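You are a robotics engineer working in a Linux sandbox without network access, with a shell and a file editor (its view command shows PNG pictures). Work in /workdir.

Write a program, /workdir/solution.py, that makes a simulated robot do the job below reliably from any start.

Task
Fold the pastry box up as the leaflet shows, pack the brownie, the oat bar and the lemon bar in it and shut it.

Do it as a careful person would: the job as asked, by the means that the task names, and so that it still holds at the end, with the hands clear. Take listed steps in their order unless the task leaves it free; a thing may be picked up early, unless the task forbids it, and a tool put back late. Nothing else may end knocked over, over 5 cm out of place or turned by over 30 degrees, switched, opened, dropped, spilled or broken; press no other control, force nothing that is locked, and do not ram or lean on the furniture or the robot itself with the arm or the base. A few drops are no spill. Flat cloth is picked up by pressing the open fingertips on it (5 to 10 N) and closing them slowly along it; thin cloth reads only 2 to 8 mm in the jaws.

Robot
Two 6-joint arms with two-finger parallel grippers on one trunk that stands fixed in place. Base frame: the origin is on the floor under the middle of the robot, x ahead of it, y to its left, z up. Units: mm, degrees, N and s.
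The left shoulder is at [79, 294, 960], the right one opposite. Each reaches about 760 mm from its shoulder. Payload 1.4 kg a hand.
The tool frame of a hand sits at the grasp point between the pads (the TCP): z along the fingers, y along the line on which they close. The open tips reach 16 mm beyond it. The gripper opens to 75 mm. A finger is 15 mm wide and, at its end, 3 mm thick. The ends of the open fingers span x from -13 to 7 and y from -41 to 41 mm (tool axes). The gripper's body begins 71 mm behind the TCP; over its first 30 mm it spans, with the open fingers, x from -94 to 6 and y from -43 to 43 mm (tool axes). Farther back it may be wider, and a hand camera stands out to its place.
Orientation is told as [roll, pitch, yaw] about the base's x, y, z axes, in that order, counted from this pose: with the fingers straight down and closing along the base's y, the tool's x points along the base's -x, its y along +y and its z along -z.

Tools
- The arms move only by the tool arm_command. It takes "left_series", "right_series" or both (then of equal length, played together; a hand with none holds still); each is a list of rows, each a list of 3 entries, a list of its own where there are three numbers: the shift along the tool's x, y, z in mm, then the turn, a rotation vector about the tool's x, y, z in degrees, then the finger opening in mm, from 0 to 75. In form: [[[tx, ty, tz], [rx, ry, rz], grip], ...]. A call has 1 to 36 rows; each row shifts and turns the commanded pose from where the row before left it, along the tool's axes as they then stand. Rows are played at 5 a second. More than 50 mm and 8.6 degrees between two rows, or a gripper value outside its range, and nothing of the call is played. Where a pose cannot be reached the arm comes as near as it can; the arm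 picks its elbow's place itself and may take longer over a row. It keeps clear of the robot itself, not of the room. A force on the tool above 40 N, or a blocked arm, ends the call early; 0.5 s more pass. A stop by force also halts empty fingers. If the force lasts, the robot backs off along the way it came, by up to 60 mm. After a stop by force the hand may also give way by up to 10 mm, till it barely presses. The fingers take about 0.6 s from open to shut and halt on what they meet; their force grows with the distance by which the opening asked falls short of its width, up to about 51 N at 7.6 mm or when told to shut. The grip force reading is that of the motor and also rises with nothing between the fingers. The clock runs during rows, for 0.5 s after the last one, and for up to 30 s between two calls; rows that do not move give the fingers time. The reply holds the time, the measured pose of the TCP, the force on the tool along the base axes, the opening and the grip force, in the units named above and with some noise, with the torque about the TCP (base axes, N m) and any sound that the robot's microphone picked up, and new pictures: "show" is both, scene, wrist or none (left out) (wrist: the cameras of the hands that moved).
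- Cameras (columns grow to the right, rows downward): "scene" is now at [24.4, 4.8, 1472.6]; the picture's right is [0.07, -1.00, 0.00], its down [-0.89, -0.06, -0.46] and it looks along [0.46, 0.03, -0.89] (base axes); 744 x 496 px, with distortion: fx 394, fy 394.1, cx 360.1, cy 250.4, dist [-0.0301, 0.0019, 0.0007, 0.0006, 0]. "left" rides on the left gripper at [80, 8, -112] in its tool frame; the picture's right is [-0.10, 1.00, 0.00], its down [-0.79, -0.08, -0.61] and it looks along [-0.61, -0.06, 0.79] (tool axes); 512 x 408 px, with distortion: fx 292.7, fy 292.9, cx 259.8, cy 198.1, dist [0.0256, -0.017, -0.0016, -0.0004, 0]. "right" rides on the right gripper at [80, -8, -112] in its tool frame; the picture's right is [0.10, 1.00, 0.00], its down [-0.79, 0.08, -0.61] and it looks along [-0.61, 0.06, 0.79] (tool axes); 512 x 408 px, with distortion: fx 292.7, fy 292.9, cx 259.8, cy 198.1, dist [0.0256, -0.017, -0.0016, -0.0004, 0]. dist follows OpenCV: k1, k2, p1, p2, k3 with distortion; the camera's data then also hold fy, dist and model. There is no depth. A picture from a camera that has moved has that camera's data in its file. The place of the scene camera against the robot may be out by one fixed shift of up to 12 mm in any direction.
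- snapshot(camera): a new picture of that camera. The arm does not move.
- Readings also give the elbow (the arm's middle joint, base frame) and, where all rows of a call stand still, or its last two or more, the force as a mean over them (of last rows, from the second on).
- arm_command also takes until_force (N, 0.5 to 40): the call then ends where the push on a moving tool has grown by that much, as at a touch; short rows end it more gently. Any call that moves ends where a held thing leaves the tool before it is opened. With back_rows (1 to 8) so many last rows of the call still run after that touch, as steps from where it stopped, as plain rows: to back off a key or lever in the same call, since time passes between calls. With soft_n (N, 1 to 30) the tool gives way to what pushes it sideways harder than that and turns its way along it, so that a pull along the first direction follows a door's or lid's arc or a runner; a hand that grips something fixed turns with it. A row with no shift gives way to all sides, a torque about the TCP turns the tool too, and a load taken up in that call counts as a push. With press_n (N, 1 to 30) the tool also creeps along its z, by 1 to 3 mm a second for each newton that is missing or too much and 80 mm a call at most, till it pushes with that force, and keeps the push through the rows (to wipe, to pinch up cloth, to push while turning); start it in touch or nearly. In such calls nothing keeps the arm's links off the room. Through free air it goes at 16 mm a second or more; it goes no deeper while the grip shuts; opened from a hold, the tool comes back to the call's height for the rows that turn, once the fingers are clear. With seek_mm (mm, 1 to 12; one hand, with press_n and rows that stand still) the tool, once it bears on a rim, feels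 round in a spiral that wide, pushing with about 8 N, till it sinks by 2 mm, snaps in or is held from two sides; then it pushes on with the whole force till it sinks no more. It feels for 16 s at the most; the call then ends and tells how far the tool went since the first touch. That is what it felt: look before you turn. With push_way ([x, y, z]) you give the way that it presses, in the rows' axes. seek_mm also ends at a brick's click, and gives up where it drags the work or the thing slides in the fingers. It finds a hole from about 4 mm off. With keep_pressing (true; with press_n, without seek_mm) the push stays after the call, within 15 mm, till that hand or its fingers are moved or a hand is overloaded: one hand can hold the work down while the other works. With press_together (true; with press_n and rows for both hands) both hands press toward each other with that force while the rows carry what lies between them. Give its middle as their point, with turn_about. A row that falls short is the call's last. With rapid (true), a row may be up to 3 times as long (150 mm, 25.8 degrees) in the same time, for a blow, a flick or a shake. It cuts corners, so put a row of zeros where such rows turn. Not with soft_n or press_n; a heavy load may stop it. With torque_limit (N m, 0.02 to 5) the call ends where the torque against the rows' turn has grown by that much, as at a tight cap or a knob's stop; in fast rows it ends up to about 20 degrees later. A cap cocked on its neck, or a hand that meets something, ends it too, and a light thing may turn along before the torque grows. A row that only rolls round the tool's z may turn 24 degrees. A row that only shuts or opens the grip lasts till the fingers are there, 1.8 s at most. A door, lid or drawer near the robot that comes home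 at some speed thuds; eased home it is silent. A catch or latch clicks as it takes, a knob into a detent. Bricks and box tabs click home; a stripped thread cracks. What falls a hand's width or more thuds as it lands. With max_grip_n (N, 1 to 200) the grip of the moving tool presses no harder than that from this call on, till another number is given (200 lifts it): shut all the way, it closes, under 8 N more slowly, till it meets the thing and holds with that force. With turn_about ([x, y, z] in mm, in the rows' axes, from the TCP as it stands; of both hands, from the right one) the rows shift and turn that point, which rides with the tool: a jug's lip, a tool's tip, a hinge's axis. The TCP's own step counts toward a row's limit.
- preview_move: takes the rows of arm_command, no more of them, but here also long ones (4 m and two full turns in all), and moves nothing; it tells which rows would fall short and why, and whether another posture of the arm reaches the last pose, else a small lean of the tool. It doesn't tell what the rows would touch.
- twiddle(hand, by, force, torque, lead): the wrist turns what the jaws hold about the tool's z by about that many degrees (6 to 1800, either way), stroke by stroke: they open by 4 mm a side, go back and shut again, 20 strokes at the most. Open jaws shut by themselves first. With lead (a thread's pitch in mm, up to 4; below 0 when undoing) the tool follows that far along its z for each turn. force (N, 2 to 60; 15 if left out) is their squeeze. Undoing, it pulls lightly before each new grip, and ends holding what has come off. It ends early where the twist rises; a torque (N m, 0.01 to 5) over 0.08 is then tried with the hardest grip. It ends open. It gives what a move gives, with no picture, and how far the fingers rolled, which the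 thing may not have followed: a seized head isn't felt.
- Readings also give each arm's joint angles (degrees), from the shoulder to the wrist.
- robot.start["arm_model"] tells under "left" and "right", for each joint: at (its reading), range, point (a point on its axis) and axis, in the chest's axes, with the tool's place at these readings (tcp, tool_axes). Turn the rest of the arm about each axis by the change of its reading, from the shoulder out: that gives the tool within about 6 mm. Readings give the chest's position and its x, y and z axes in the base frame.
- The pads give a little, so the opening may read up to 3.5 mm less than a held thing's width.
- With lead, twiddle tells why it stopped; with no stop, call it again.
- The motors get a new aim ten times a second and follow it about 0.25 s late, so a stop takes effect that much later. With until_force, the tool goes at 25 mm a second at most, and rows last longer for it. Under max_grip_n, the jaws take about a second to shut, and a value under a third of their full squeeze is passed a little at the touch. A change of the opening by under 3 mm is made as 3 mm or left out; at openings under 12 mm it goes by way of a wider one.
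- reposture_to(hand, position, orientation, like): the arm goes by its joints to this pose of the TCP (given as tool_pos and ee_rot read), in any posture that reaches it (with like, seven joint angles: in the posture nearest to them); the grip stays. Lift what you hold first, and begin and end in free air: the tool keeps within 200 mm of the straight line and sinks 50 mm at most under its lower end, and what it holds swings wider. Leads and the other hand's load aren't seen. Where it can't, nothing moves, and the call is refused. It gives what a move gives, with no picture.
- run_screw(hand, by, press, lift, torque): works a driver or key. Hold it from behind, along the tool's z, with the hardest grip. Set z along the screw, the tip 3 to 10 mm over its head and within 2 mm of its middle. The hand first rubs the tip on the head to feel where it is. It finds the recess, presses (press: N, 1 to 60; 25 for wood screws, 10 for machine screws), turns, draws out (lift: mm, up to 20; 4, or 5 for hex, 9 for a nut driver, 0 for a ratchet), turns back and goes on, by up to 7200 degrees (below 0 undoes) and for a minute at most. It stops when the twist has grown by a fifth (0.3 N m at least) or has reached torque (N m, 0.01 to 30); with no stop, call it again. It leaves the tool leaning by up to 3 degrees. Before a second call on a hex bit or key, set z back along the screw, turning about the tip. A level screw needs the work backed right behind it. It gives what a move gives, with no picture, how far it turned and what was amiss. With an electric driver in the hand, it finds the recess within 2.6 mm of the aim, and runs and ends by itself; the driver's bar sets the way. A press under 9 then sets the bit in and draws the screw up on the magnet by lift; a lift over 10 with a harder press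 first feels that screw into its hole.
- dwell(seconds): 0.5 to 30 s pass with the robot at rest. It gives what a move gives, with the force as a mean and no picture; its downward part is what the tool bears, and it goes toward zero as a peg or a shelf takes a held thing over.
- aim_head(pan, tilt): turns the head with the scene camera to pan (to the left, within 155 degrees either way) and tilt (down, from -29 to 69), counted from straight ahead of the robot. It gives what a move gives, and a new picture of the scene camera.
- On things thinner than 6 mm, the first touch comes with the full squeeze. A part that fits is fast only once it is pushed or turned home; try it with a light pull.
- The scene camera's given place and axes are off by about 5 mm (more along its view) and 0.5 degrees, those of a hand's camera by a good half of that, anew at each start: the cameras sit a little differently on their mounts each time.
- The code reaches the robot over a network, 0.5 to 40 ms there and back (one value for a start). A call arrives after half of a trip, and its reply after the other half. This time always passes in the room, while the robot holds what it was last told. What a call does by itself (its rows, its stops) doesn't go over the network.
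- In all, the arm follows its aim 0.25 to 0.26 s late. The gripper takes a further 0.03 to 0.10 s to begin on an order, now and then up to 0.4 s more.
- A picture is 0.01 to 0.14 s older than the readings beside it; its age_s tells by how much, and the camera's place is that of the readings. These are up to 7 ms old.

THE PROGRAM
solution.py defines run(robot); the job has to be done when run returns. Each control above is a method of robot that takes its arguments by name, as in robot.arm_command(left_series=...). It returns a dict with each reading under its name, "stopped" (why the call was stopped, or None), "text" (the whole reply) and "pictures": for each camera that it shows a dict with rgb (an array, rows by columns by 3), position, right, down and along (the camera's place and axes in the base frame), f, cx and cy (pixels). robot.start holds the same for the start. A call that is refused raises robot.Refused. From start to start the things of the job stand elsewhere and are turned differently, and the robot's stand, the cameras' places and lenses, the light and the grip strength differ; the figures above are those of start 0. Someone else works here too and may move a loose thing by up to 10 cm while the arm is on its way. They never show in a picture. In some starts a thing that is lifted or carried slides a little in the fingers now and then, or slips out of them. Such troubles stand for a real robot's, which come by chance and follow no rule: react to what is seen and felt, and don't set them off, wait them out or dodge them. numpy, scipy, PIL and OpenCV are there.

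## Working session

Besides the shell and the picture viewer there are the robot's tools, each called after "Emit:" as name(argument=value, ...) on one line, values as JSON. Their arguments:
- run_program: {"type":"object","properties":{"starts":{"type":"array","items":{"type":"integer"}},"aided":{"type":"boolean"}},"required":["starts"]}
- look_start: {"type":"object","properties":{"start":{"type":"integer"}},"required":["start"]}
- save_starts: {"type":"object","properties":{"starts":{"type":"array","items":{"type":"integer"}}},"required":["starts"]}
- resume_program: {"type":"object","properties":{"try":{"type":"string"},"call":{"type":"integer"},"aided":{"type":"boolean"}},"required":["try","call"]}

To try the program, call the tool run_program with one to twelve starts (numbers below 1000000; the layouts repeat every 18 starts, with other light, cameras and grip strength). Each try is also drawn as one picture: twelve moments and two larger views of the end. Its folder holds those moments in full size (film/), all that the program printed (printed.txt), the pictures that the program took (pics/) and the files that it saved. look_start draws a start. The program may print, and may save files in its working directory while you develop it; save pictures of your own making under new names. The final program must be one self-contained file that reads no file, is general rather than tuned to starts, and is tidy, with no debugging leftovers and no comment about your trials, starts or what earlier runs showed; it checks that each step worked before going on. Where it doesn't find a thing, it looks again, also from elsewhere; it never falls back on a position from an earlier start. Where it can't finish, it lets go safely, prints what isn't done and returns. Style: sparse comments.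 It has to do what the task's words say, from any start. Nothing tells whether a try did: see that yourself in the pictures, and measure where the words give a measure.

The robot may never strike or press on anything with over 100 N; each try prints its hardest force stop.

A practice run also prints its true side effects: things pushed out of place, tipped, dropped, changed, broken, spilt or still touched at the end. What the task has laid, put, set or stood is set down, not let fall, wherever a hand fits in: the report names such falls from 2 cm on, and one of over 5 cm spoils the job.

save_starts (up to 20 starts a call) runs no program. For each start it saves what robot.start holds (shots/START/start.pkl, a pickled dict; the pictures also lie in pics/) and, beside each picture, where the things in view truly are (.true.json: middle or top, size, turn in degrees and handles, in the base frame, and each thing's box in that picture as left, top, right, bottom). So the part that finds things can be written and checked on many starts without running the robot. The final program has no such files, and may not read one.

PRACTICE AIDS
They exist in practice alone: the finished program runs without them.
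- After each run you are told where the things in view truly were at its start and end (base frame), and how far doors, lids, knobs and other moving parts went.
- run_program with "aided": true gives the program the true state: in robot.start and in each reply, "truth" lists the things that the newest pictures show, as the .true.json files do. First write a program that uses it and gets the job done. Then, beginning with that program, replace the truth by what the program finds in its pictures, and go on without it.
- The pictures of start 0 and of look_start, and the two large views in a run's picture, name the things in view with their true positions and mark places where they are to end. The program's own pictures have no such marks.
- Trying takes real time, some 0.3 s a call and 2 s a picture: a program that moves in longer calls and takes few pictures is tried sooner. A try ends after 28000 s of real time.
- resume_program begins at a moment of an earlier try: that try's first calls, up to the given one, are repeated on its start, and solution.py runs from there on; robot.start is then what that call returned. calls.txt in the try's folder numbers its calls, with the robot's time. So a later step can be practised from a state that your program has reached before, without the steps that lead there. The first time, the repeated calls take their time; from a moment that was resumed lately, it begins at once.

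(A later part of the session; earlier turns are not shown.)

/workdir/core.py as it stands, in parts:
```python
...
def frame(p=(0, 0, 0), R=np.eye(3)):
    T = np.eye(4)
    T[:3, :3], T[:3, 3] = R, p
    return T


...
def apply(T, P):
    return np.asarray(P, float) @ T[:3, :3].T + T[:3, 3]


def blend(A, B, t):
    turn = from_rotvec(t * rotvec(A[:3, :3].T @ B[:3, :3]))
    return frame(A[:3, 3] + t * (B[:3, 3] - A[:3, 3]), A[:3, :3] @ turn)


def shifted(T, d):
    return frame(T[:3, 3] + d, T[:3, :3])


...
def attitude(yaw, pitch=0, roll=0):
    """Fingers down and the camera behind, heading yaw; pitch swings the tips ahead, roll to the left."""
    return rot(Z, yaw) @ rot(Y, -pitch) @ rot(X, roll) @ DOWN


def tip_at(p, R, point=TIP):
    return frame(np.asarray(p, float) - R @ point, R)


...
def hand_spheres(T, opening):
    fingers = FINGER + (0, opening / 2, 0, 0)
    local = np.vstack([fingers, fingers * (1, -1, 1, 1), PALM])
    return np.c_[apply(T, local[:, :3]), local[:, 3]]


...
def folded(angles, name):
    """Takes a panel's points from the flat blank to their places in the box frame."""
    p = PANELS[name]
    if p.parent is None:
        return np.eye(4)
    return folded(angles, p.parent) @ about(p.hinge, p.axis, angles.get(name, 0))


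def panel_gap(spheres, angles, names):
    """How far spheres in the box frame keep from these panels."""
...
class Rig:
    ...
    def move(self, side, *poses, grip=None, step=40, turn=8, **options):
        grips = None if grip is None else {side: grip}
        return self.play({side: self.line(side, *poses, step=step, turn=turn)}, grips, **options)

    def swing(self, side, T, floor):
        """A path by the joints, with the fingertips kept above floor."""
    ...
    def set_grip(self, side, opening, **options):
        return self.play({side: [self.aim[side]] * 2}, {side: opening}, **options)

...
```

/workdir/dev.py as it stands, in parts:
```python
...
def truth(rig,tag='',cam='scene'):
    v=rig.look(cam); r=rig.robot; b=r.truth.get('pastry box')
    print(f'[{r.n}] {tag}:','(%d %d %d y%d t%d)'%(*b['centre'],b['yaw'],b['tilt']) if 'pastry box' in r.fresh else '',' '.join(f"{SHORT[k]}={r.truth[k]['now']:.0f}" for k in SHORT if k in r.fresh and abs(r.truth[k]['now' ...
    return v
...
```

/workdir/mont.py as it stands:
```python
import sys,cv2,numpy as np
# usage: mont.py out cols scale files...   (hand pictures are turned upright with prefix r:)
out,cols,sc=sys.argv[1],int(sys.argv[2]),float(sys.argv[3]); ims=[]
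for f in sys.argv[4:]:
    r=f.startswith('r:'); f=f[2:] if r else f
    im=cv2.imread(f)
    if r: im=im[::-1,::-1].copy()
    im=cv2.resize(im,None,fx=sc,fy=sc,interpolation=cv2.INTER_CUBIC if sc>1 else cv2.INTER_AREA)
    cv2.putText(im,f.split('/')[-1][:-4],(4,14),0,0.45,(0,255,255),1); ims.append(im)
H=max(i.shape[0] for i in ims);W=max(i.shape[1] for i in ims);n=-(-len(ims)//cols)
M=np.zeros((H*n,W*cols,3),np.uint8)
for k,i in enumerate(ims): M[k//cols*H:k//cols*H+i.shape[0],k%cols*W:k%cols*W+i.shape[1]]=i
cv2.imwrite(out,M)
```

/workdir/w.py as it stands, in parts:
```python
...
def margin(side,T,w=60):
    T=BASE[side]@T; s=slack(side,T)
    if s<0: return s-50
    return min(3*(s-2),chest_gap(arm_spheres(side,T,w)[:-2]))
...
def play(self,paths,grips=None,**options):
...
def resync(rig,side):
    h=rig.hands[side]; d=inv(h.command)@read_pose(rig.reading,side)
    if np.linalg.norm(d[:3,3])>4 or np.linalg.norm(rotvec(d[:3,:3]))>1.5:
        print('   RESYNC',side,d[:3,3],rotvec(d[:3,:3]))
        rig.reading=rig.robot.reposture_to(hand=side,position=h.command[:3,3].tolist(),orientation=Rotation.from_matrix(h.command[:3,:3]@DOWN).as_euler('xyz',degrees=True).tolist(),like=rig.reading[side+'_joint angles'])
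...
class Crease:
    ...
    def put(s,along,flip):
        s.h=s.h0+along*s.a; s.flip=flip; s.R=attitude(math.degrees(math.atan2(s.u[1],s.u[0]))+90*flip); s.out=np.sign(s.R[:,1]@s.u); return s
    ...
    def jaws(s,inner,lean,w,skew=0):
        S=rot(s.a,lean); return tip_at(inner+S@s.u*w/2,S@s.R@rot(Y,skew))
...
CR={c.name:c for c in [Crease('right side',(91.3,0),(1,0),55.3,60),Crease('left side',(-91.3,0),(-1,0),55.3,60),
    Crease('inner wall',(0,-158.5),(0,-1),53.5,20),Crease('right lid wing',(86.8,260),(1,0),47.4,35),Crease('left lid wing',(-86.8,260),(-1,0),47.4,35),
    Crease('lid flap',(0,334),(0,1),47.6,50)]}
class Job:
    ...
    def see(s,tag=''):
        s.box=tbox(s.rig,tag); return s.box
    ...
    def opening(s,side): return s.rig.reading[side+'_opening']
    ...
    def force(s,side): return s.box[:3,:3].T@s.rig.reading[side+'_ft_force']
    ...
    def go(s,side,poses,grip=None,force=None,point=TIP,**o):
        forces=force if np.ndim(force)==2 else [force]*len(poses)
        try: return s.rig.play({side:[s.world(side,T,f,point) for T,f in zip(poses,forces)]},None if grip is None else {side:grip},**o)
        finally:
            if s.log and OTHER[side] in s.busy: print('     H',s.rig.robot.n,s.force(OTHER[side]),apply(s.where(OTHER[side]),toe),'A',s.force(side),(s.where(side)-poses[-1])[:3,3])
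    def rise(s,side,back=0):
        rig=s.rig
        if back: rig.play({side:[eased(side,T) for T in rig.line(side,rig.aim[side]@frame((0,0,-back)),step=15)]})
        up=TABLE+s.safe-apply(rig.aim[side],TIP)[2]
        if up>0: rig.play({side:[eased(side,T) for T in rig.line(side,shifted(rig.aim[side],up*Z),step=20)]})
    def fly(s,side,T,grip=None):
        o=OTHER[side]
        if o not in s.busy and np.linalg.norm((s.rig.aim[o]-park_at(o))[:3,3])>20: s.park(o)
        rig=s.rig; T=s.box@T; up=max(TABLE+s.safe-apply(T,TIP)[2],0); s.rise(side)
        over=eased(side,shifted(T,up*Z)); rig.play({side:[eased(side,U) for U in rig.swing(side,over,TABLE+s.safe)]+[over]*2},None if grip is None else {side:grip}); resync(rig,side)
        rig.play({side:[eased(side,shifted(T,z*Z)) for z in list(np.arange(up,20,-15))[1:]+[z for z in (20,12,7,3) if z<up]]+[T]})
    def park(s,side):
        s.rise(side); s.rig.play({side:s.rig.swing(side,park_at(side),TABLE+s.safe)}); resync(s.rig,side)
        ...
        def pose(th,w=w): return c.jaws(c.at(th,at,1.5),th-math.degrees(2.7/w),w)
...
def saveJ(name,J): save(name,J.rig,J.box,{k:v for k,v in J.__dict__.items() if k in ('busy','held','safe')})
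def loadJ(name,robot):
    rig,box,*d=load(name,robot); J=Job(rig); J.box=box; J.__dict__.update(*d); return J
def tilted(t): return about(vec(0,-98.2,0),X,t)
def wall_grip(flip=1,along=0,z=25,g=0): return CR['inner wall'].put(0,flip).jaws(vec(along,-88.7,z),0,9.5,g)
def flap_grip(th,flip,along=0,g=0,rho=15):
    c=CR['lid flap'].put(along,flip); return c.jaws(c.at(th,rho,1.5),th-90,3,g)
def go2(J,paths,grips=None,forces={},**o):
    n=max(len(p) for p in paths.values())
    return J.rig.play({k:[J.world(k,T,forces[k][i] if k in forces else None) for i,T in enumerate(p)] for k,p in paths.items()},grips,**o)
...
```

Emit:
resume_program(try="065_start15", call=464, aided=true)

```text
start 15: the program ran to its end; ended at 919 s after 36 calls; force stops 0; side effects: bake box front is still touched; bake box inner is still touched; picture: runs/066_start15/film.png
truly, at the start (base frame, mm): pastry box middle [379.0, -87.0, 741.0], turned 9.0 degrees; brownie middle [605.0, -350.0, 752.0], turned 143.0 degrees; pastry box inside top [378.0, -85.0, 743.0], turned 9.0 degrees; oat bar middle [507.0, -350.0, 751.0], turned 73.0 degrees; lemon bar middle [574.0, -503.0, 750.0], turned -17.0 degrees; pastry box left back ear middle [242.0, 17.0, 741.0], turned to 0.0 degrees (shut 90.0, open 0.0); pastry box back wall middle [360.0, 36.0, 741.0], turned to -0.0 degrees (shut 90.0, open 0.0); pastry box left side middle [261.0, -104.0, 741.0], turned to -0.0 degrees (shut 90.0, open 0.0); pastry box left lid wing middle [234.0, 141.0, 741.0], turned to 0.0 degrees (shut 90.0, open 0.0); pastry box lid middle [342.0, 154.0, 741.0], turned to 0.0 degrees (shut 90.0, open 0.0); pastry box right back ear middle [478.0, 53.0, 741.0], turned to 0.0 degrees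 (shut 90.0, open 0.0); pastry box inner wall middle [406.0, -270.0, 741.0], turned to -0.0 degrees (shut 90.0, open 0.0); pastry box left front ear middle [279.0, -226.0, 741.0], turned to -0.0 degrees (shut 90.0, open 0.0); pastry box right side middle [496.0, -69.0, 741.0], turned to 0.0 degrees (shut 90.0, open 0.0); pastry box wall top middle [402.0, -240.0, 741.0], turned to -0.0 degrees (shut 90.0, open 0.0); pastry box front wall middle [397.0, -209.0, 741.0], turned to -0.0 degrees (shut 90.0, open 0.0)
truly, at the end (base frame, mm): pastry box middle [418.0, -62.0, 776.0], turned 20.0 degrees; brownie middle [605.0, -350.0, 752.0], turned 143.0 degrees; pastry box inside top [417.0, -61.0, 778.0], turned 20.0 degrees; oat bar middle [507.0, -350.0, 751.0], turned 73.0 degrees; pastry box inner wall middle [450.0, -151.0, 770.0], turned to 91.6 degrees (shut 90.0, open 0.0); pastry box front wall middle [452.0, -156.0, 767.0], turned to 89.6 degrees (shut 90.0, open 0.0); pastry box wall top middle [454.0, -163.0, 794.0], turned to 88.9 degrees (shut 90.0, open 0.0); pastry box lid flap middle [330.0, 183.0, 1008.0], turned to -5.2 degrees (shut 90.0, open 0.0); pastry box right side middle [508.0, -40.0, 802.0], turned to 89.2 degrees (shut 90.0, open 0.0); pastry box left side middle [335.0, -103.0, 802.0], turned to 89.2 degrees (shut 90.0, open 0.0); pastry box right lid wing middle [443.0, 131.0, 936.0], turned to 84.2 degrees (shut 90.0, open 0.0); pastry box lid middle [354.0, 114.0, 920.0], turned to 8.8 degrees (shut 90.0, open 0.0); pastry box right back ear middle [450.0, 35.0, 837.0], turned to 83.1 degrees (shut 90.0, open 0.0); pastry box left back ear middle [332.0, -8.0, 837.0], turned to 83.8 degrees (shut 90.0, open 0.0); pastry box back wall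 middle [380.0, 42.0, 830.0], turned to 21.6 degrees (shut 90.0, open 0.0); pastry box left lid wing middle [275.0, 70.0, 936.0], turned to 84.4 degrees (shut 90.0, open 0.0)
truly, parts that move: pastry box left back ear turns from 90 (shut) to 0 (open) degrees: 0 at the start, 0 to 87.4 on the way, 83.8 at the end; pastry box back wall turns from 90 (shut) to 0 (open) degrees: -0 at the start, -0 to 60.1 on the way, 21.6 at the end; pastry box left side turns from 90 (shut) to 0 (open) degrees: -0 at the start, -0 to 89.3 on the way, 89.2 at the end; pastry box left lid wing turns from 90 (shut) to 0 (open) degrees: 0 at the start, 0 to 148.7 on the way, 84.4 at the end; pastry box lid turns from 90 (shut) to 0 (open) degrees: 0 at the start, 0 to 29.7 on the way, 8.8 at the end; pastry box right back ear turns from 90 (shut) to 0 (open) degrees: 0 at the start, 0 to 87.4 on the way, 83.1 at the end; pastry box inner wall turns from 90 (shut) to 0 (open) degrees: -0 at the start, -0 to 91.6 on the way, 91.6 at the end; pastry box left front ear turns from 90 (shut) to 0 (open) degrees: -0 at the start, -0 to -0 on the way, -0 at the end
ft [-0.3  1.8 -1.2] [ 1.5 -0.6 -0.5]
[472] grip: (418 -63 776 y20 t21) Ls=89 Rs=89 LBe=84 RBe=83 FW=90 WT=90 IW=91 BW=21 lid=8 Rw=1
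     [('l', 2.0, array([ 0. , -0.9,  0.4]), array([-0.7,  1.6, -1.5])), ('r', 8.7, array([-1.2,  0.9,  2.5]), array([-0.4, -1.7,  1.2]))]
[474] 60: (418 -63 776 y20 t21) Ls=89 Rs=89 LBe=84 RBe=83 FW=90 WT=89 IW=91 BW=22 lid=8 Lw=58 Rw=1
     [('l', 2.0, array([-1.8,  1.8, -1.6]), array([-0.6,  2.1, -0.5])), ('r', 8.7, array([-1.5, -0.1,  2.1]), array([-0.7, -1.4,  1.4]))]
[476] 110: (418 -63 776 y20 t21) Ls=89 Rs=89 LBe=84 RBe=83 FW=90 WT=89 IW=91 BW=22 lid=7 Lw=109 Rw=1
     [('l', 2.0, array([ 0.6, -1.7,  0.8]), array([-1.6,  1.8, -0.2])), ('r', 8.7, array([-0.6,  0.6,  1.6]), array([-0.7, -1.4,  1.4]))]
[478] 150: (418 -63 776 y20 t21) Ls=89 Rs=89 LBe=84 RBe=83 FW=90 WT=89 IW=91 BW=21 lid=8 Lw=149 Rw=1 flap=-2
     [('l', 2.0, array([ 1.1,  0. , -0.4]), array([-1.6,  1. ,  0.2])), ('r', 8.7, array([-1.7,  0.8,  0.7]), array([-0.3, -1.3,  1.1]))]
[484] set: (418 -63 776 y20 t21) Ls=89 Rs=89 LBe=84 RBe=83 FW=90 WT=89 IW=91 BW=22 lid=8 Lw=84 Rw=1 flap=-2
     [('l', 29.9, array([-0.2, -0.2, -1.6]), array([-1. , -0.6, -0.6])), ('r', 8.7, array([-0.2, -1. ,  2.1]), array([-0.3, -1.2,  1. ]))]
[488] grip: (418 -63 776 y20 t21) Ls=89 Rs=89 LBe=84 RBe=83 FW=90 WT=89 IW=91 BW=22 lid=9 Lw=84 flap=-2
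     [('l', 2.0, array([-0.8,  0.9,  0.4]), array([ 0.6, -0.3,  0.4])), ('r', 8.7, array([-0.4, -0.5,  1.5]), array([-0.3, -1.2,  1. ]))]
[490] 60: (418 -62 776 y20 t21) Ls=89 Rs=89 LBe=84 RBe=83 FW=90 WT=89 IW=92 BW=22 lid=9 Lw=84 Rw=58 flap=-2
     [('l', 2.0, array([-0. ,  0.9, -1.6]), array([-0.1,  0.3,  0.4])), ('r', 8.7, array([-0.5,  0.4,  0.9]), array([-0.4, -0.9,  1.2]))]
[492] 110: (418 -62 776 y20 t21) Ls=89 Rs=89 LBe=84 RBe=83 FW=90 WT=89 IW=92 BW=21 lid=9 Lw=84 Rw=108 flap=-2
     [('l', 2.0, array([ 3.3, -2.1,  2. ]), array([-0.7,  0.4, -0.1])), ('r', 8.7, array([0.2, 0.2, 1.8]), array([-0.3, -0.8,  1.1]))]
[494] 150: (418 -62 776 y20 t21) Ls=89 Rs=89 LBe=84 RBe=83 FW=90 WT=89 IW=92 BW=21 lid=10 Lw=84 Rw=147 flap=-16
     [('l', 2.0, array([ 2. , -1.4,  1.3]), array([-2. ,  1. , -0.8])), ('r', 8.7, array([-1.3, -0.8,  1.9]), array([-0.4, -0.8,  1.1]))]
[500] set: (418 -62 776 y20 t21) Ls=89 Rs=89 LBe=84 RBe=83 FW=90 WT=89 IW=92 BW=22 lid=9 Lw=84 Rw=84 flap=-5
     [('l', 29.9, array([-3.7,  2. , -2.9]), array([-0.1, -0.1, -0.6])), ('r', 8.7, array([-0.7, -0.7,  2.6]), array([-0.7, -0.4,  1.1]))]
CHECKPOINT airwings call 500
```

```bash
cd /workdir
cat > t.py <<'E'
from w import *
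A={'near wing':84,'far wing':84}
for B in [(420,-55,20),(400,-50,6),(420,-90,20),(380,40,30)]:
  box=frame((B[0],B[1],740),rot(Z,B[2])); print(B)
  for flip in (1,-1):
   for along in (-45,-30,-15,0,15,30,45):
    out=[]
    for g in (-36,-24,-12,0,12,24,36):
      P=[tilted(t)@folded(dict(back=b,lid=l),'lid')@flap_grip(a,flip,along,g) for t,b,l,a in ((22,22,9,0),(10,10,5,40),(0,0,0,90),(0,0,0,120),(0,0,0,152))]
      m=min(margin('left',box@T,3) for T in P); w=min(panel_gap(hand_spheres(T,3),A,A) for T in P[2:])
      out.append('%4d/%3d'%(m,w))
    print('  ',flip,'%3d'%along,*out)
E
python3 t.py
```

```text
(420, -55, 20)
   1 -45 -110/ -4 -105/-16  -95/-17  -83/-21  -69/-15  -54/-16  -39/-12
   1 -30 -111/ -1 -106/ -5  -97/-15  -85/ -9  -73/-19  -59/-15  -31/-14
   1 -15 -110/ -5 -107/  0  -98/ -3  -88/-22  -76/-17  -64/-17  -53/-18
   1   0 -109/  0 -108/  3  -99/  6  -89/ -7  -79/-19  -68/-27  -58/-20
   1  15 -108/  2 -109/  7 -101/ 10  -91/  7  -81/-12  -71/-18  -63/-28
   1  30 -107/-12 -110/  7 -102/ 10  -92/ 15  -83/  0  -73/-16  -68/-23
   1  45 -106/-19 -110/ -7 -102/ 13  -94/ 18  -84/ 12  -76/ -7  -71/-21
   -1 -45  -18/-19  -18/ -7   -7/ 13    5/ 18  -52/ 12  -57/ -7  -62/-21
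   -1 -30  -18/-12  -18/  7   -4/ 10    0/ 15  -54/  0  -60/-16  -66/-23
   -1 -15  -18/  2  -18/  7    3/ 10   -3/  7  -56/-12  -63/-18  -70/-28
   -1   0  -18/  0   -8/  3   15/  6  -50/ -7  -58/-19  -66/-27  -75/-20
   -1  15   -9/ -5    5/  0   14/ -3  -52/-22  -61/-17  -71/-17  -82/-18
   -1  30    4/ -1   19/ -5   11/-15  -54/ -9  -64/-19  -76/-15 -149/-14
   -1  45   19/ -4   34/-16    8/-17  -56/-21  -68/-15 -149/-16 -149/-12
(400, -50, 6)
   1 -45 -104/ -4 -103/-16 -111/-17 -108/-21 -108/-15  -99/-16  -92/-12
   1 -30 -105/ -1 -103/ -5 -111/-15 -109/ -9 -107/-19  -99/-15  -94/-14
   1 -15 -105/ -5 -103/  0 -110/ -3 -109/-22 -107/-17  -99/-17  -96/-18
   1   0 -105/  0 -104/  3 -110/  6 -109/ -7 -107/-19  -99/-27  -97/-20
   1  15 -106/  2 -104/  7 -109/ 10 -109/  7 -107/-12 -100/-18  -98/-28
   1  30 -106/-12 -104/  7 -109/ 10 -109/ 15 -107/  0 -100/-16  -99/-23
   1  45 -149/-19 -105/ -7 -109/ 13 -109/ 18 -107/ 12 -100/ -7 -100/-21
   -1 -45  -16/-19   -1/ -7   22/ 13   26/ 18  -50/ 12  -64/ -7  -78/-21
   -1 -30   -2/-12   13/  7   37/ 10   21/ 15  -53/  0  -66/-16  -82/-23
   -1 -15   12/  2   28/  7   51/ 10   16/  7  -56/-12  -70/-18 -149/-28
   -1   0   27/  0   43/  3   58/  6    9/ -7  -59/-19  -79/-27 -149/-20
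   -1  15   42/ -5   58/  0   55/ -3    2/-22  -64/-17 -149/-17 -149/-18
   -1  30   54/ -1   69/ -5   52/-15   -5/ -9  -71/-19 -149/-15 -149/-14
   -1  45   55/ -4   68/-16   48/-17  -53/-21 -149/-15 -149/-16 -149/-12
(420, -90, 20)
   1 -45 -105/ -4  -94/-16  -82/-17  -69/-21  -55/-15  -22/-16  -42/-12
   1 -30 -107/ -1  -96/ -5  -85/-15  -72/ -9  -59/-19  -22/-15  -31/-14
   1 -15 -108/ -5  -98/  0  -87/ -3  -75/-22  -63/-17  -52/-17  -28/-18
   1   0 -109/  0 -100/  3  -89/  6  -78/ -7  -67/-19  -56/-27  -14/-20
   1  15 -110/  2 -101/  7  -91/ 10  -80/  7  -70/-12  -60/-18  -53/-28
   1  30 -111/-12 -102/  7  -92/ 10  -82/ 15  -72/  0  -63/-16  -57/-23
   1  45 -111/-19 -103/ -7  -94/ 13  -84/ 18  -75/ 12  -66/ -7  -62/-21
   -1 -45  -18/-19  -18/ -7   -7/ 13  -52/ 18  -57/ 12  -62/ -7  -66/-21
   -1 -30  -18/-12  -18/  7   -4/ 10  -53/ 15  -59/  0  -65/-16  -70/-23
   -1 -15  -18/  2  -18/  7   -1/ 10  -55/  7  -62/-12  -68/-18  -74/-28
   -1   0  -18/  0   -8/  3   -4/  6  -57/ -7  -64/-19  -72/-27  -81/-20
   -1  15   -9/ -5    5/  0  -50/ -3  -59/-22  -68/-17  -78/-17 -149/-18
   -1  30    4/ -1   18/ -5  -51/-15  -61/ -9  -72/-19 -149/-15 -149/-14
   -1  45   19/ -4   17/-16  -53/-17  -64/-21  -78/-15 -149/-16 -149/-12
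(380, 40, 30)
   1 -45 -100/ -4 -110/-16  -99/-17 -102/-21 -108/-15  -59/-16  -51/-12
   1 -30  -99/ -1 -109/ -5 -100/-15 -104/ -9 -111/-19  -61/-15  -55/-14
   1 -15 -100/ -5 -107/  0 -103/ -3 -105/-22 -110/-17  -83/-17  -58/-18
   1   0 -101/  0 -106/  3 -105/  6 -106/ -7 -109/-19  -91/-27  -62/-20
   1  15 -101/  2 -105/  7 -106/ 10 -107/  7 -108/-12  -94/-18  -65/-28
   1  30 -102/-12 -104/  7 -107/ 10 -107/ 15 -108/  0  -96/-16  -77/-23
   1  45 -103/-19 -104/ -7 -108/ 13 -108/ 18 -108/ 12  -97/ -7  -81/-21
   -1 -45  -59/-19  -54/ -7  -22/ 13  -18/ 18    0/ 12  -52/ -7  -59/-21
   -1 -30  -60/-12  -52/  7  -22/ 10   -7/ 15   10/  0  -52/-16  -60/-23
   -1 -15  -59/  2  -50/  7  -18/ 10   -3/  7   11/-12  -52/-18  -61/-28
   -1   0  -58/  0  -18/  3  -18/  6   -2/ -7   11/-19  -53/-27  -62/-20
   -1  15  -56/ -5  -18/  0  -18/ -3    6/-22   10/-17  -54/-17  -64/-18
   -1  30  -54/ -1  -18/ -5  -13/-15   16/ -9    9/-19  -55/-15  -65/-14
   -1  45  -51/ -4  -18/-16   -4/-17   17/-21    8/-15  -56/-16  -67/-12
```

```bash
cd /workdir; cat >> w.py <<'E'
def pusher(b,l,lean,r=150,off=0,g=0,flip=-1):
    c=CR['lid flap'].put(0,flip); return c.jaws(apply(folded(dict(back=b,lid=l),'lid'),(0,151.9+r,-off)),-lean,0,g)
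def keys(K,ns):
    K=np.array(K,float); return np.vstack([np.linspace(a,b,n,endpoint=False) for a,b,n in zip(K,K[1:],ns)]+[K[-1:]])
E
cat > solution.py <<'E'
import sys; sys.path.insert(0,'/workdir')
from w import *
def run(robot):
    J=loadJ('airwings',robot); R,L='right','left'
    def rep(t):
        truth(J.rig,t); print('    ',[(k[0],J.opening(k),J.force(k),(J.rig.pose(k)-J.rig.aim[k])[:3,3]) for k in SIDE])
    W=wall_grip(); G=lambda b,l,a: folded(dict(back=b,lid=l),'lid')@flap_grip(a,-1,-30,-12)
    T=tilted(22)@G(22,9,-3)
    J.rig.play({L:J.rig.swing(L,J.box@T@frame((0,0,-70)),1020)},{L:50}); resync(J.rig,L); J.go(L,[T@frame((0,0,-d)) for d in (70,55,40,30,20,10,0,0)]); J.go(L,[T]*5,0); rep('grip')
    B0,B1=J.box,frame((400,-50,740),rot(Z,6))
    path=keys([(22,22,9,-3,0),(0,0,0,60,1)],[24])
    J.rig.play({R:[blend(B0,B1,u)@tilted(t)@W for t,b,l,a,u in path],L:[blend(B0,B1,u)@tilted(t)@G(b,l,a) for t,b,l,a,u in path]}); J.box=B1; rep('flat')
    ths=np.linspace(60,152,20); J.go(L,[G(0,0,a) for a in ths],force=[-Z*(1+max(a-90,0)/20) for a in ths]); J.rig.robot.dwell(seconds=8); rep('top')
    J.go(L,[G(0,0,a) for a in np.linspace(152,88,12)]); J.rig.set_grip(L,30); J.rise(L); rep('set'); saveJ('creased',J)
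    J.rig.play({L:J.rig.swing(L,tip_at((300,420,900),attitude(0)),850)},{L:0})
    J.go(R,[tilted(a)@W for a in np.linspace(0,45,14)]); rep('tilt')
    for g in (0,12,24,36): print(g,[round(margin(L,J.box@tilted(t)@pusher(b,l,lean+t,g=g),0)) for t,b,l,lean in ((45,0,0,25),(0,45,20,65),(0,70,40,55),(0,85,60,40),(0,90,90,15))])
E
python3 dry.py | tail -5
```

```text
     [('l', 0.0, array([0., 0., 0.]), array([-0., -0., -0.])), ('r', 0.0, array([0., 0., 0.]), array([-0., -0., -0.]))]
0 [22, 63, 115, 163, 59]
12 [-57, 56, 94, 118, -149]
24 [-77, -55, 49, 31, -149]
36 [-149, -77, -70, -149, -149]
```

```bash
cd /workdir; python3 - <<'E'
s=open('solution.py').read()
s=s[:s.index("    for g in (0,12")]
s+='''    Q=lambda t,b,l,lean,off=0,r=150: tilted(t)@pusher(b,l,lean-t,r,off,-6)
    T=Q(45,0,0,68,22)
    J.rig.play({L:J.rig.swing(L,J.box@T@frame((0,0,-70)),900)}); resync(J.rig,L); J.go(L,[T@frame((0,0,-d)) for d in (70,55,40,30,20,10,0,0)]); rep('under')
    path=keys([(45,0,0,68,22),(45,0,0,68,5),(0,45,20,65,0),(0,62,32,58,0)],[4,16,8])
    go2(J,{R:[tilted(k[0])@W for k in path],L:[Q(*k) for k in path]}); rep('94')
    J.go(R,[W]*2,16); J.go(R,[wall_grip(along=-45*u,z=25+12*u,g=-45*u) for u in np.linspace(0,1,10)]); J.go(R,[wall_grip(along=-45,z=37,g=-45)]*4,0); rep('regrip'); saveJ('up',J)
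    last=(0,62,32,58,0)
    for k in ((0,75,45,50,0),(0,84,58,40,0),(0,86,68,30,0)):
        J.go(L,[Q(*x) for x in keys([last,k],[10])]); rep(k); last=k
    saveJ('ajar',J)
    print([ (round(margin(R,J.box@wall_grip(along=-45,z=37,g=g),9)),apply(wall_grip(along=-45,z=37,g=g),(0,0,-100))) for g in (-45,45)])
'''
open('solution.py','w').write(s)
E
python3 dry.py | cut -c1-150 | grep -v "^     \[("
```

```text
(save) creasedTraceback (most recent call last):
  File "/workdir/dry.py", line 27, in <module>
    runpy.run_path('solution.py')['run'](M)
    ~~~~~~~~~~~~~~~~~~~~~~~~~~~~~~~~~~~~^^^
  File "solution.py", line 19, in run
    J.rig.play({L:J.rig.swing(L,J.box@T@frame((0,0,-70)),900)}); resync(J.rig,L); J.go(L,[T@frame((0,0,-d)) for d in (70,55,40,30,20,10,0,0)]); rep('under')
    ~~~~~~~~~~^^^^^^^^^^^^^^^^^^^^^^^^^^^^^^^^^^^^^^^^^^^^^^^^^
  File "/workdir/w.py", line 31, in play
    rows[side]=[(T,hand.as_read(T),float(np.clip(grip[min(i,len(grip)-1)],0,75))) for i,T in enumerate(path+path[-1:]*(count-len(path)))]
                   ~~~~~~~~~~~~^^^
  File "/workdir/core.py", line 524, in as_read
    raise Failed(f'the {self.side} hand cannot reach {np.round(T[:3, 3])}')
core.Failed: the left hand cannot reach [ 375.  116. 1087.]
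```

```bash
cd /workdir; sed -i 's/pusher(b,l,lean-t,r,off,-6)/pusher(b,l,lean+t,r,off,0)/' solution.py; cat > t.py <<'E'
from w import *
box=frame((400,-50,740),rot(Z,6))
for g in (-24,-12,0,12):
  print(g,[round(margin('left',box@tilted(45)@pusher(0,0,lean+45,150,22,g)@frame((0,0,-d)),0)) for lean in (55,62,68,75) for d in (0,70)],[round(margin('left',box@tilted(t)@pusher(b,l,lean+t,g=g),0)) for t,b,l,lean in ((0,45,20,65),(0,70,40,55),(0,85,60,40),(0,90,90,15))])
E
python3 t.py; python3 dry.py | cut -c1-150 | grep -v "^     \[("
```

```text
-24 [126, 104, 106, 81, 90, 62, 75, 41] [81, 124, 114, 85]
-12 [105, 68, 83, 71, 65, 53, 46, 32] [74, 145, 142, 107]
0 [73, 3, 73, 0, 54, -51, 33, -58] [63, 116, 163, 44]
12 [4, -70, 2, -72, -50, -76, -57, -83] [52, 95, 106, -149]
(save) creased
(save) up
(save) ajar
[(10, array([-126. ,  -93.5,  120.1])), (-149, array([ 38.1, -93.5, 118. ]))]
```

```bash
cd /workdir; sed -i 's/pusher(b,l,lean+t,r,off,0)/pusher(b,l,lean+t,r,off,-12)/' solution.py; python3 dry.py | cut -c1-150 | grep -v "^     \[("
```

```text
(save) creased
(save) up
(save) ajar
[(10, array([-126. ,  -93.5,  120.1])), (-149, array([ 38.1, -93.5, 118. ]))]
```

Emit:
resume_program(try="066_start15", call=500, aided=true)

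```text
start 15: the program crashed; ended at 982 s after 30 calls; force stops 1, the hardest at 43 N; side effects: bake box front is still touched; bake box inner is still touched; bake box lid is still touched; bake box flap is still touched; picture: runs/067_start15/film.png
truly, at the start (base frame, mm): pastry box middle [379.0, -87.0, 741.0], turned 9.0 degrees; brownie middle [605.0, -350.0, 752.0], turned 143.0 degrees; pastry box inside top [378.0, -85.0, 743.0], turned 9.0 degrees; oat bar middle [507.0, -350.0, 751.0], turned 73.0 degrees; lemon bar middle [574.0, -503.0, 750.0], turned -17.0 degrees; pastry box left back ear middle [242.0, 17.0, 741.0], turned to 0.0 degrees (shut 90.0, open 0.0); pastry box back wall middle [360.0, 36.0, 741.0], turned to -0.0 degrees (shut 90.0, open 0.0); pastry box left side middle [261.0, -104.0, 741.0], turned to -0.0 degrees (shut 90.0, open 0.0); pastry box left lid wing middle [234.0, 141.0, 741.0], turned to 0.0 degrees (shut 90.0, open 0.0); pastry box lid middle [342.0, 154.0, 741.0], turned to 0.0 degrees (shut 90.0, open 0.0); pastry box right back ear middle [478.0, 53.0, 741.0], turned to 0.0 degrees (shut 90.0, open 0.0); pastry box inner wall middle [406.0, -270.0, 741.0], turned to -0.0 degrees (shut 90.0, open 0.0); pastry box left front ear middle [279.0, -226.0, 741.0], turned to -0.0 degrees (shut 90.0, open 0.0); pastry box right side middle [496.0, -69.0, 741.0], turned to 0.0 degrees (shut 90.0, open 0.0); pastry box wall top middle [402.0, -240.0, 741.0], turned to -0.0 degrees (shut 90.0, open 0.0); pastry box front wall middle [397.0, -209.0, 741.0], turned to -0.0 degrees (shut 90.0, open 0.0)
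truly, at the end (base frame, mm): pastry box middle [379.0, -76.0, 741.0], turned -6.0 degrees; brownie middle [605.0, -350.0, 752.0], turned 143.0 degrees; pastry box inside top [379.0, -74.0, 743.0], turned -6.0 degrees; oat bar middle [507.0, -350.0, 751.0], turned 73.0 degrees; lemon bar middle [574.0, -503.0, 750.0], turned -17.0 degrees; pastry box wall top middle [370.0, -169.0, 797.0], turned to 86.3 degrees (shut 90.0, open 0.0); pastry box inner wall middle [370.0, -166.0, 770.0], turned to 94.2 degrees (shut 90.0, open 0.0); pastry box front wall middle [369.0, -172.0, 769.0], turned to 89.5 degrees (shut 90.0, open 0.0); pastry box left front ear middle [308.0, -162.0, 769.0], turned to 89.6 degrees (shut 90.0, open 0.0); pastry box lid middle [383.0, -36.0, 859.0], turned to 56.3 degrees (shut 90.0, open 0.0); pastry box lid flap middle [374.0, -123.0, 916.0], turned to 60.7 degrees (shut 90.0, open 0.0); pastry box right lid wing middle [469.0, -62.0, 846.0], turned to 86.2 degrees (shut 90.0, open 0.0); pastry box right front ear middle [432.0, -175.0, 769.0], turned to 89.6 degrees (shut 90.0, open 0.0); pastry box left side middle [288.0, -67.0, 769.0], turned to 89.1 degrees (shut 90.0, open 0.0); pastry box left lid wing middle [293.0, -44.0, 846.0], turned to 86.2 degrees (shut 90.0, open 0.0); pastry box right side middle [471.0, -85.0, 769.0], turned to 89.1 degrees (shut 90.0, open 0.0)
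truly, parts that move: pastry box left back ear turns from 90 (shut) to 0 (open) degrees: 0 at the start, 0 to 88 on the way, 88 at the end; pastry box back wall turns from 90 (shut) to 0 (open) degrees: -0 at the start, -0 to 69 on the way, 69 at the end; pastry box left side turns from 90 (shut) to 0 (open) degrees: -0 at the start, -0 to 89.2 on the way, 89.1 at the end; pastry box left lid wing turns from 90 (shut) to 0 (open) degrees: 0 at the start, 0 to 148.7 on the way, 86.2 at the end; pastry box lid turns from 90 (shut) to 0 (open) degrees: 0 at the start, 0 to 56.3 on the way, 56.3 at the end; pastry box right back ear turns from 90 (shut) to 0 (open) degrees: 0 at the start, 0 to 90.1 on the way, 88.9 at the end; pastry box inner wall turns from 90 (shut) to 0 (open) degrees: -0 at the start, -0 to 94.2 on the way, 94.2 at the end; pastry box left front ear turns from 90 (shut) to 0 (open) degrees: -0 at the start, -0 to 89.6 on the way, 89.6 at the end
, 8.7, array([ 3.1, -0.3,  1.9]), array([-0.9, -1.2,  0.9]))]
[519] under: (398 -79 809 y6 t45) Ls=89 Rs=90 RFe=90 LBe=84 RBe=83 FW=90 WT=89 IW=92 BW=4 lid=4 Lw=84 Rw=84 flap=89
     [('l', 0.0, array([-0.3,  0.9,  0.8]), array([ 0.1, -0. ,  0.9])), ('r', 8.7, array([-0. , -0.2,  2.9]), array([-1.1, -1.2,  0.7]))]
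[521] 94: (395 -52 742 y6 t0) Ls=89 Rs=89 RFe=90 RBe=88 FW=90 WT=89 IW=92 BW=68 lid=24 Lw=84 Rw=84 flap=89
     [('l', 0.0, array([-3.,  1., -1.]), array([-0.1,  1.1,  1.3])), ('r', 8.7, array([-2.7, -1. ,  3.2]), array([-0.2, -1.6,  1.3]))]
[525] regrip: (360 -56 742 y6 t0) Ls=89 Rs=89 RFe=90 RBe=88 FW=90 WT=86 IW=94 lid=22 Lw=84 Rw=84 flap=89
     [('l', 0.0, array([ 0.3,  0.4, -0.5]), array([0.1, 1. , 1.6])), ('r', 8.8, array([ 0.5, -1.4,  0.2]), array([-1.2, -2.6, -2.2]))]
CHECKPOINT up call 525
[527] (0, 75, 45, 50, 0): (360 -56 742 y6 t0) Ls=89 Rs=89 RFe=90 RBe=90 FW=90 WT=86 IW=94 lid=24 Lw=84 Rw=84 flap=89
     [('l', 0.0, array([-2.2,  1.8, -0.4]), array([ 0.3, -0.2,  1.3])), ('r', 8.7, array([ 0.3, -0.6, -0.8]), array([-1.3, -2.6, -2.2]))]
[529] (0, 84, 58, 40, 0): (369 -67 741 y0 t0) Ls=89 Rs=89 RFe=90 RBe=90 FW=90 WT=86 IW=94 lid=40 Lw=84 Rw=84 flap=85
     [('l', 0.0, array([-1.4, 15.8, 14.5]), array([ 6.9,  2.1, 11.9])), ('r', 8.8, array([-0.9, -8.7,  4.7]), array([ -1.6, -10.6,  -3.2]))]
  [530] stopped stopped in row 11 (left hand): the force on the tool passed its limit at 43 N (the readings are from after the stop); the commanded pose is now the measured one
  [530] stops so far 1, the hardest at 43 N
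Traceback (most recent call last):
  File "solution.py", line 25, in run
    J.go(L,[Q(*x) for x in keys([last,k],[10])]); rep(k); last=k
    ~~~~^^^^^^^^^^^^^^^^^^^^^^^^^^^^^^^^^^^^^^^^
  File "/workdir/w.py", line 102, in go
    try: return s.rig.play({side:[s.world(side,T,f,point) for T,f in zip(poses,forces)]},None if grip is None else {side:grip},**o)
                ~~~~~~~~~~^^^^^^^^^^^^^^^^^^^^^^^^^^^^^^^^^^^^^^^^^^^^^^^^^^^^^^^^^^^^^^^^^^^^^^^^^^^^^^^^^^^^^^^^^^^^^^^^^^^^^^^^^
  File "/workdir/w.py", line 61, in play
    raise Failed(why)
core.Failed: stopped in row 11 (left hand): the force on the tool passed its limit at 43 N (the readings are from after the stop); the commanded pose is now the measured one
```

```bash
cd /workdir; head -14 runs/067_start15/printed.txt | cut -c1-200; ls runs/067_start15/pics/*.png | tail -5 | xargs python3 mont.py v/a.png 2 1 runs/067_start15/film/11*
```

```text
[504] grip: (418 -62 776 y20 t21) Ls=89 Rs=89 RFe=90 LBe=84 RBe=83 FW=90 WT=89 IW=92 lid=10 Lw=84 Rw=84 flap=-4
     [('l', 2.0, array([-0.6,  0.6,  0.4]), array([ 0.3,  1.1, -0.6])), ('r', 8.7, array([0.3, 0.2, 1.9]), array([-0.5, -0.8,  1.2]))]
[506] flat: (397 -55 742 y6 t0) Ls=89 Rs=89 RFe=90 LBe=84 RBe=83 FW=90 WT=89 IW=92 Lw=84 Rw=84 flap=58
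     [('l', 2.0, array([-1.5,  1.7,  7.5]), array([ 2.5, -1.6,  2.9])), ('r', 8.7, array([ 1.1, -2.3,  3.2]), array([ 0.6, -4.2,  1.1]))]
  [507] the left forearm leant on something, up to 8 N 
  [508] the left forearm leant on something, up to 8 N 
[509] top: (396 -51 741 y6 t0) Ls=89 Rs=90 RFe=90 RBe=83 FW=90 WT=89 IW=92 Lw=84 Rw=84 flap=152
     [('l', 2.0, array([0.6, 3. , 4.8]), array([2.6, 2.8, 9.8])), ('r', 8.7, array([ 1.9, -0.2,  1.5]), array([-0. , -1.1,  1.1]))]
  [510] the left forearm leant on something, up to 8 N 
[513] set: (396 -49 741 y6 t0) Ls=89 Rs=90 RFe=90 LBe=84 RBe=83 FW=90 WT=89 IW=92 lid=2 Lw=84 flap=89
     [('l', 30.1, array([-2.4,  0.5, -0.7]), array([1.3, 0.2, 0.2])), ('r', 8.7, array([2. , 0.1, 4.4]), array([-0.3, -0.4,  1.2]))]
CHECKPOINT creased call 513
[516] tilt: (398 -79 809 y6 t45) Ls=89 Rs=90 RFe=90 LBe=84 RBe=83 FW=90 WT=89 IW=92 BW=4 lid=4 Lw=84 Rw=84 flap=89
     [('l', 0.0, array([-0.4,  0.2,  0.5]), array([-0.1, -0.1, -0.5])), ('r', 8.7, array([ 3.1, -0.3,  1.9]), array([-0.9, -1.2,  0.9]))]
```

View /workdir/v/a.png

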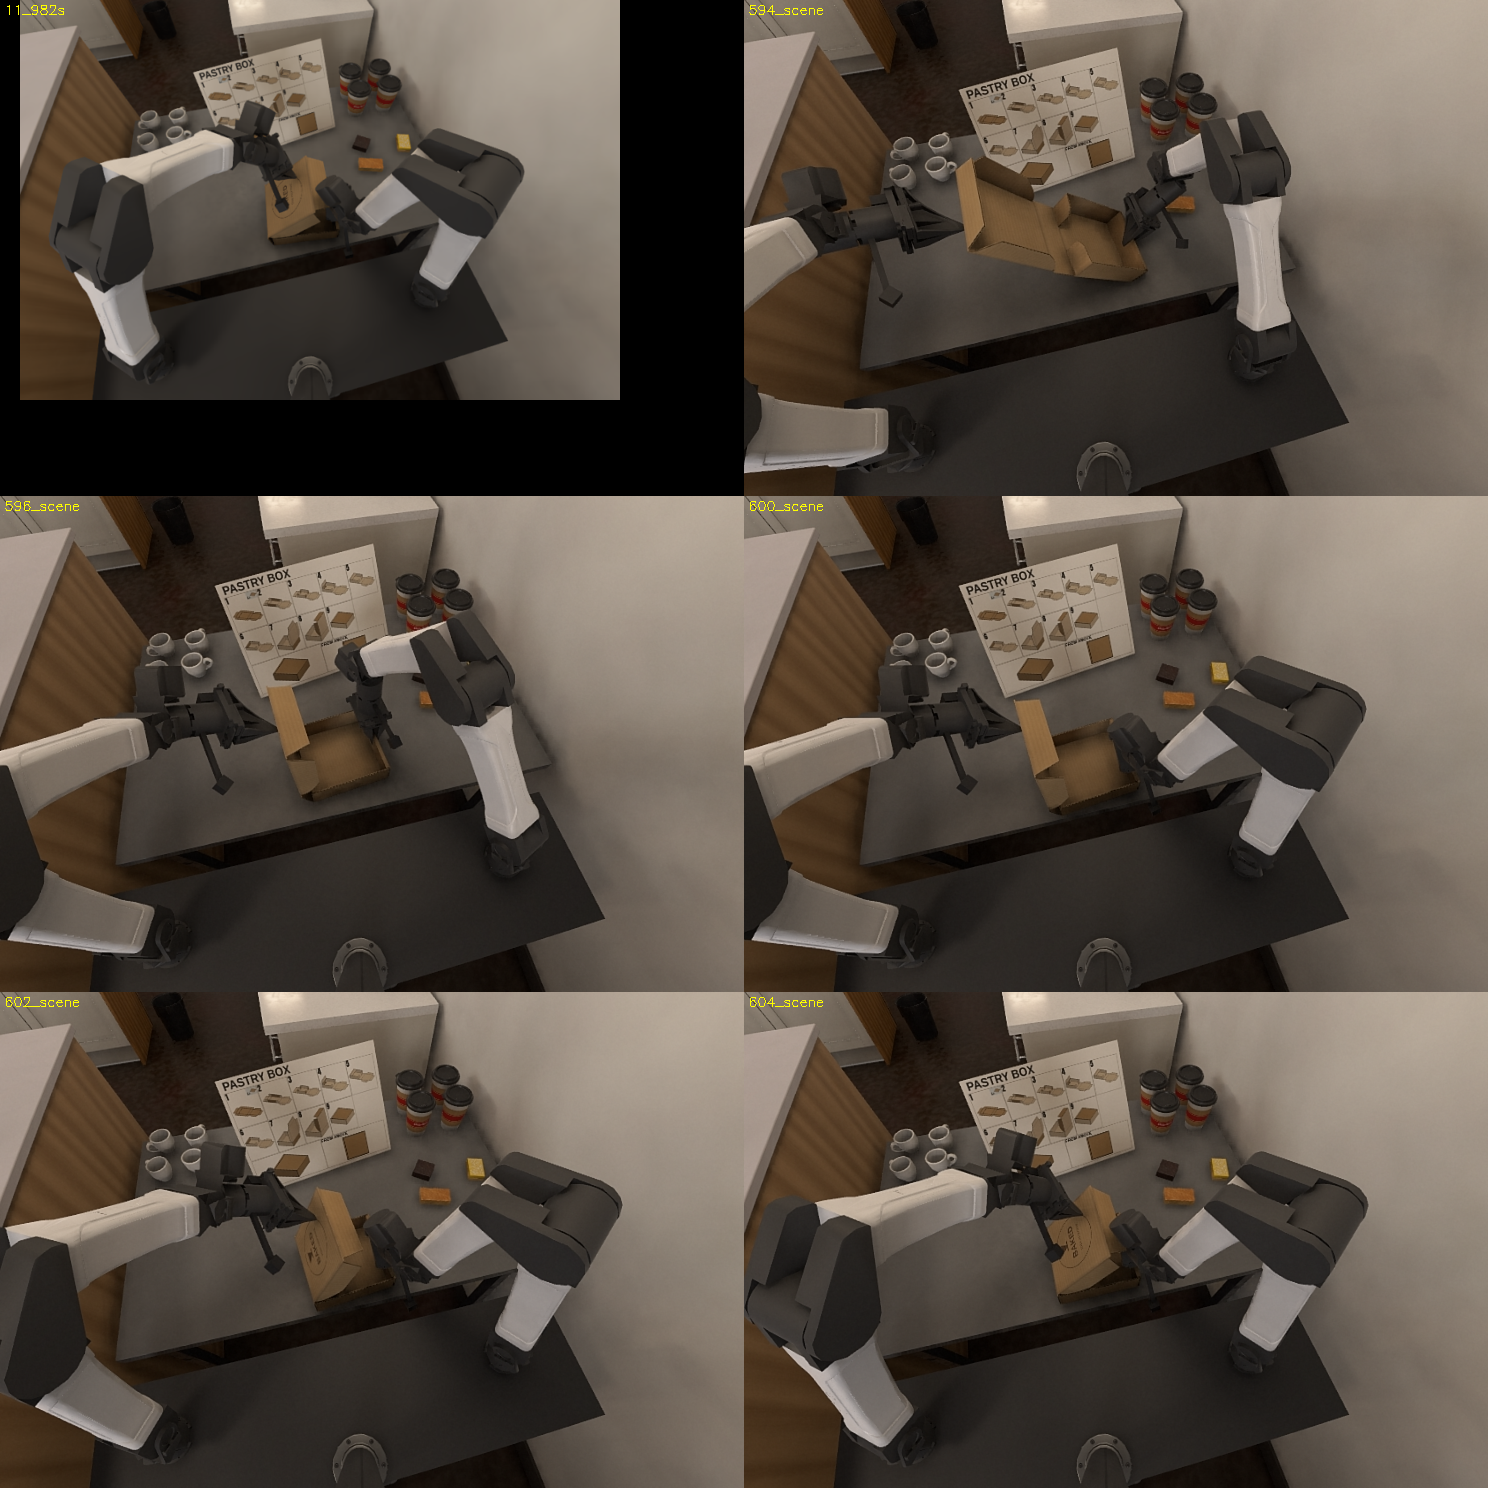

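```bash
cd /workdir
cat > solution.py <<'E'
import sys; sys.path.insert(0,'/workdir')
from w import *
def run(robot):
    J=loadJ('up',robot); R,L='right','left'
    def rep(t):
        truth(J.rig,t); print('    ',[(k[0],J.opening(k),J.force(k),(J.rig.pose(k)-J.rig.aim[k])[:3,3]) for k in SIDE])
    J.box=J.box@frame((-40,0,0))
    Q=lambda b,l,lean,off=0,r=150: pusher(b,l,lean,r,off,-12)
    J.go(L,[Q(*x) for x in keys([(68,22,58),(88,28,52)],[10])]); J.rig.robot.dwell(seconds=5); rep('hold'); J.go(L,[Q(*x) for x in keys([(88,28,52),(50,12,62)],[10])]); rep('back')
    J.rig.set_grip(R,30); J.rig.move(R,J.rig.aim[R]@frame((0,0,-70)),step=15); J.see('free')
    c=CR['inner wall'].put(0,1); H=c.jaws(vec(0,-92.5,57),30,0)
    J.fly(R,shifted(H,4*Z),0); J.go(R,[H]*5,force=[-6*Z*k/4 for k in range(5)]); rep('holder'); saveJ('holder',J)
    last=(50,12,62,0,150)
    for k in ((90,30,50,0,160),(90,55,40,0,160),(86,74,30,0,160),(82,84,22,0,160),(84,88,18,0,160),(88,90,15,0,160)):
        J.go(L,[Q(*x) for x in keys([last,k],[10])]); rep(k); last=k
    J.go(R,[H,shifted(H,3*Z)]); J.rise(R); J.park(R)
    J.go(L,[Q(90,90,15,0,160)]*5,force=[-10*Z*k/4 for k in range(5)]); J.rig.robot.dwell(seconds=3); rep('pressed'); saveJ('pressed',J)
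    J.go(L,[Q(90,90,15,d,160) for d in range(0,80,4)]); rep('off'); J.rig.robot.dwell(seconds=10); rep('later')
E
python3 dry.py | cut -c1-150 | grep -v "^     \[("
```

```text
(save) holder
   GAP 10
   GAP -42Traceback (most recent call last):
  File "/workdir/dry.py", line 27, in <module>
    runpy.run_path('solution.py')['run'](M)
    ~~~~~~~~~~~~~~~~~~~~~~~~~~~~~~~~~~~~^^^
  File "solution.py", line 15, in run
    J.go(L,[Q(*x) for x in keys([last,k],[10])]); rep(k); last=k
    ~~~~^^^^^^^^^^^^^^^^^^^^^^^^^^^^^^^^^^^^^^^^
  File "/workdir/w.py", line 102, in go
    try: return s.rig.play({side:[s.world(side,T,f,point) for T,f in zip(poses,forces)]},None if grip is None else {side:grip},**o)
                ~~~~~~~~~~^^^^^^^^^^^^^^^^^^^^^^^^^^^^^^^^^^^^^^^^^^^^^^^^^^^^^^^^^^^^^^^^^^^^^^^^^^^^^^^^^^^^^^^^^^^^^^^^^^^^^^^^^
  File "/workdir/w.py", line 37, in play
    if worst<-3: raise Failed('arms collide')
                 ^^^^^^^^^^^^^^^^^^^^^^^^^^^^
core.Failed: arms collide
```

```bash
cd /workdir; python3 - <<'E'
s=open('solution.py').read()
s=s.replace("((90,30,50,0,160),(90,55,40,0,160),(86,74,30,0,160),(82,84,22,0,160),(84,88,18,0,160),(88,90,15,0,160))","((90,30,55,0,140),(90,55,48,0,130),(86,74,42,0,125),(82,84,38,0,120),(84,88,35,0,120),(88,90,35,0,120))").replace("Q(90,90,15,0,160)","Q(90,90,35,0,120)").replace("Q(90,90,15,d,160)","Q(90,90,35,d,120)").replace("57),30,0)","57),35,0)")
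open('solution.py','w').write(s)
E
python3 dry.py | cut -c1-150 | grep -v "^     \[("
```

```text
(save) holder
   GAP 8
   GAP -22Traceback (most recent call last):
  File "/workdir/dry.py", line 27, in <module>
    runpy.run_path('solution.py')['run'](M)
    ~~~~~~~~~~~~~~~~~~~~~~~~~~~~~~~~~~~~^^^
  File "solution.py", line 15, in run
    J.go(L,[Q(*x) for x in keys([last,k],[10])]); rep(k); last=k
    ~~~~^^^^^^^^^^^^^^^^^^^^^^^^^^^^^^^^^^^^^^^^
  File "/workdir/w.py", line 102, in go
    try: return s.rig.play({side:[s.world(side,T,f,point) for T,f in zip(poses,forces)]},None if grip is None else {side:grip},**o)
                ~~~~~~~~~~^^^^^^^^^^^^^^^^^^^^^^^^^^^^^^^^^^^^^^^^^^^^^^^^^^^^^^^^^^^^^^^^^^^^^^^^^^^^^^^^^^^^^^^^^^^^^^^^^^^^^^^^^
  File "/workdir/w.py", line 37, in play
    if worst<-3: raise Failed('arms collide')
                 ^^^^^^^^^^^^^^^^^^^^^^^^^^^^
core.Failed: arms collide
```

```bash
cd /workdir; sed -i 's/57),35,0)/57),-32,0)/' solution.py; python3 dry.py | cut -c1-150 | grep -v "^     \[("
```

```text
(save) holder
(save) pressed
```

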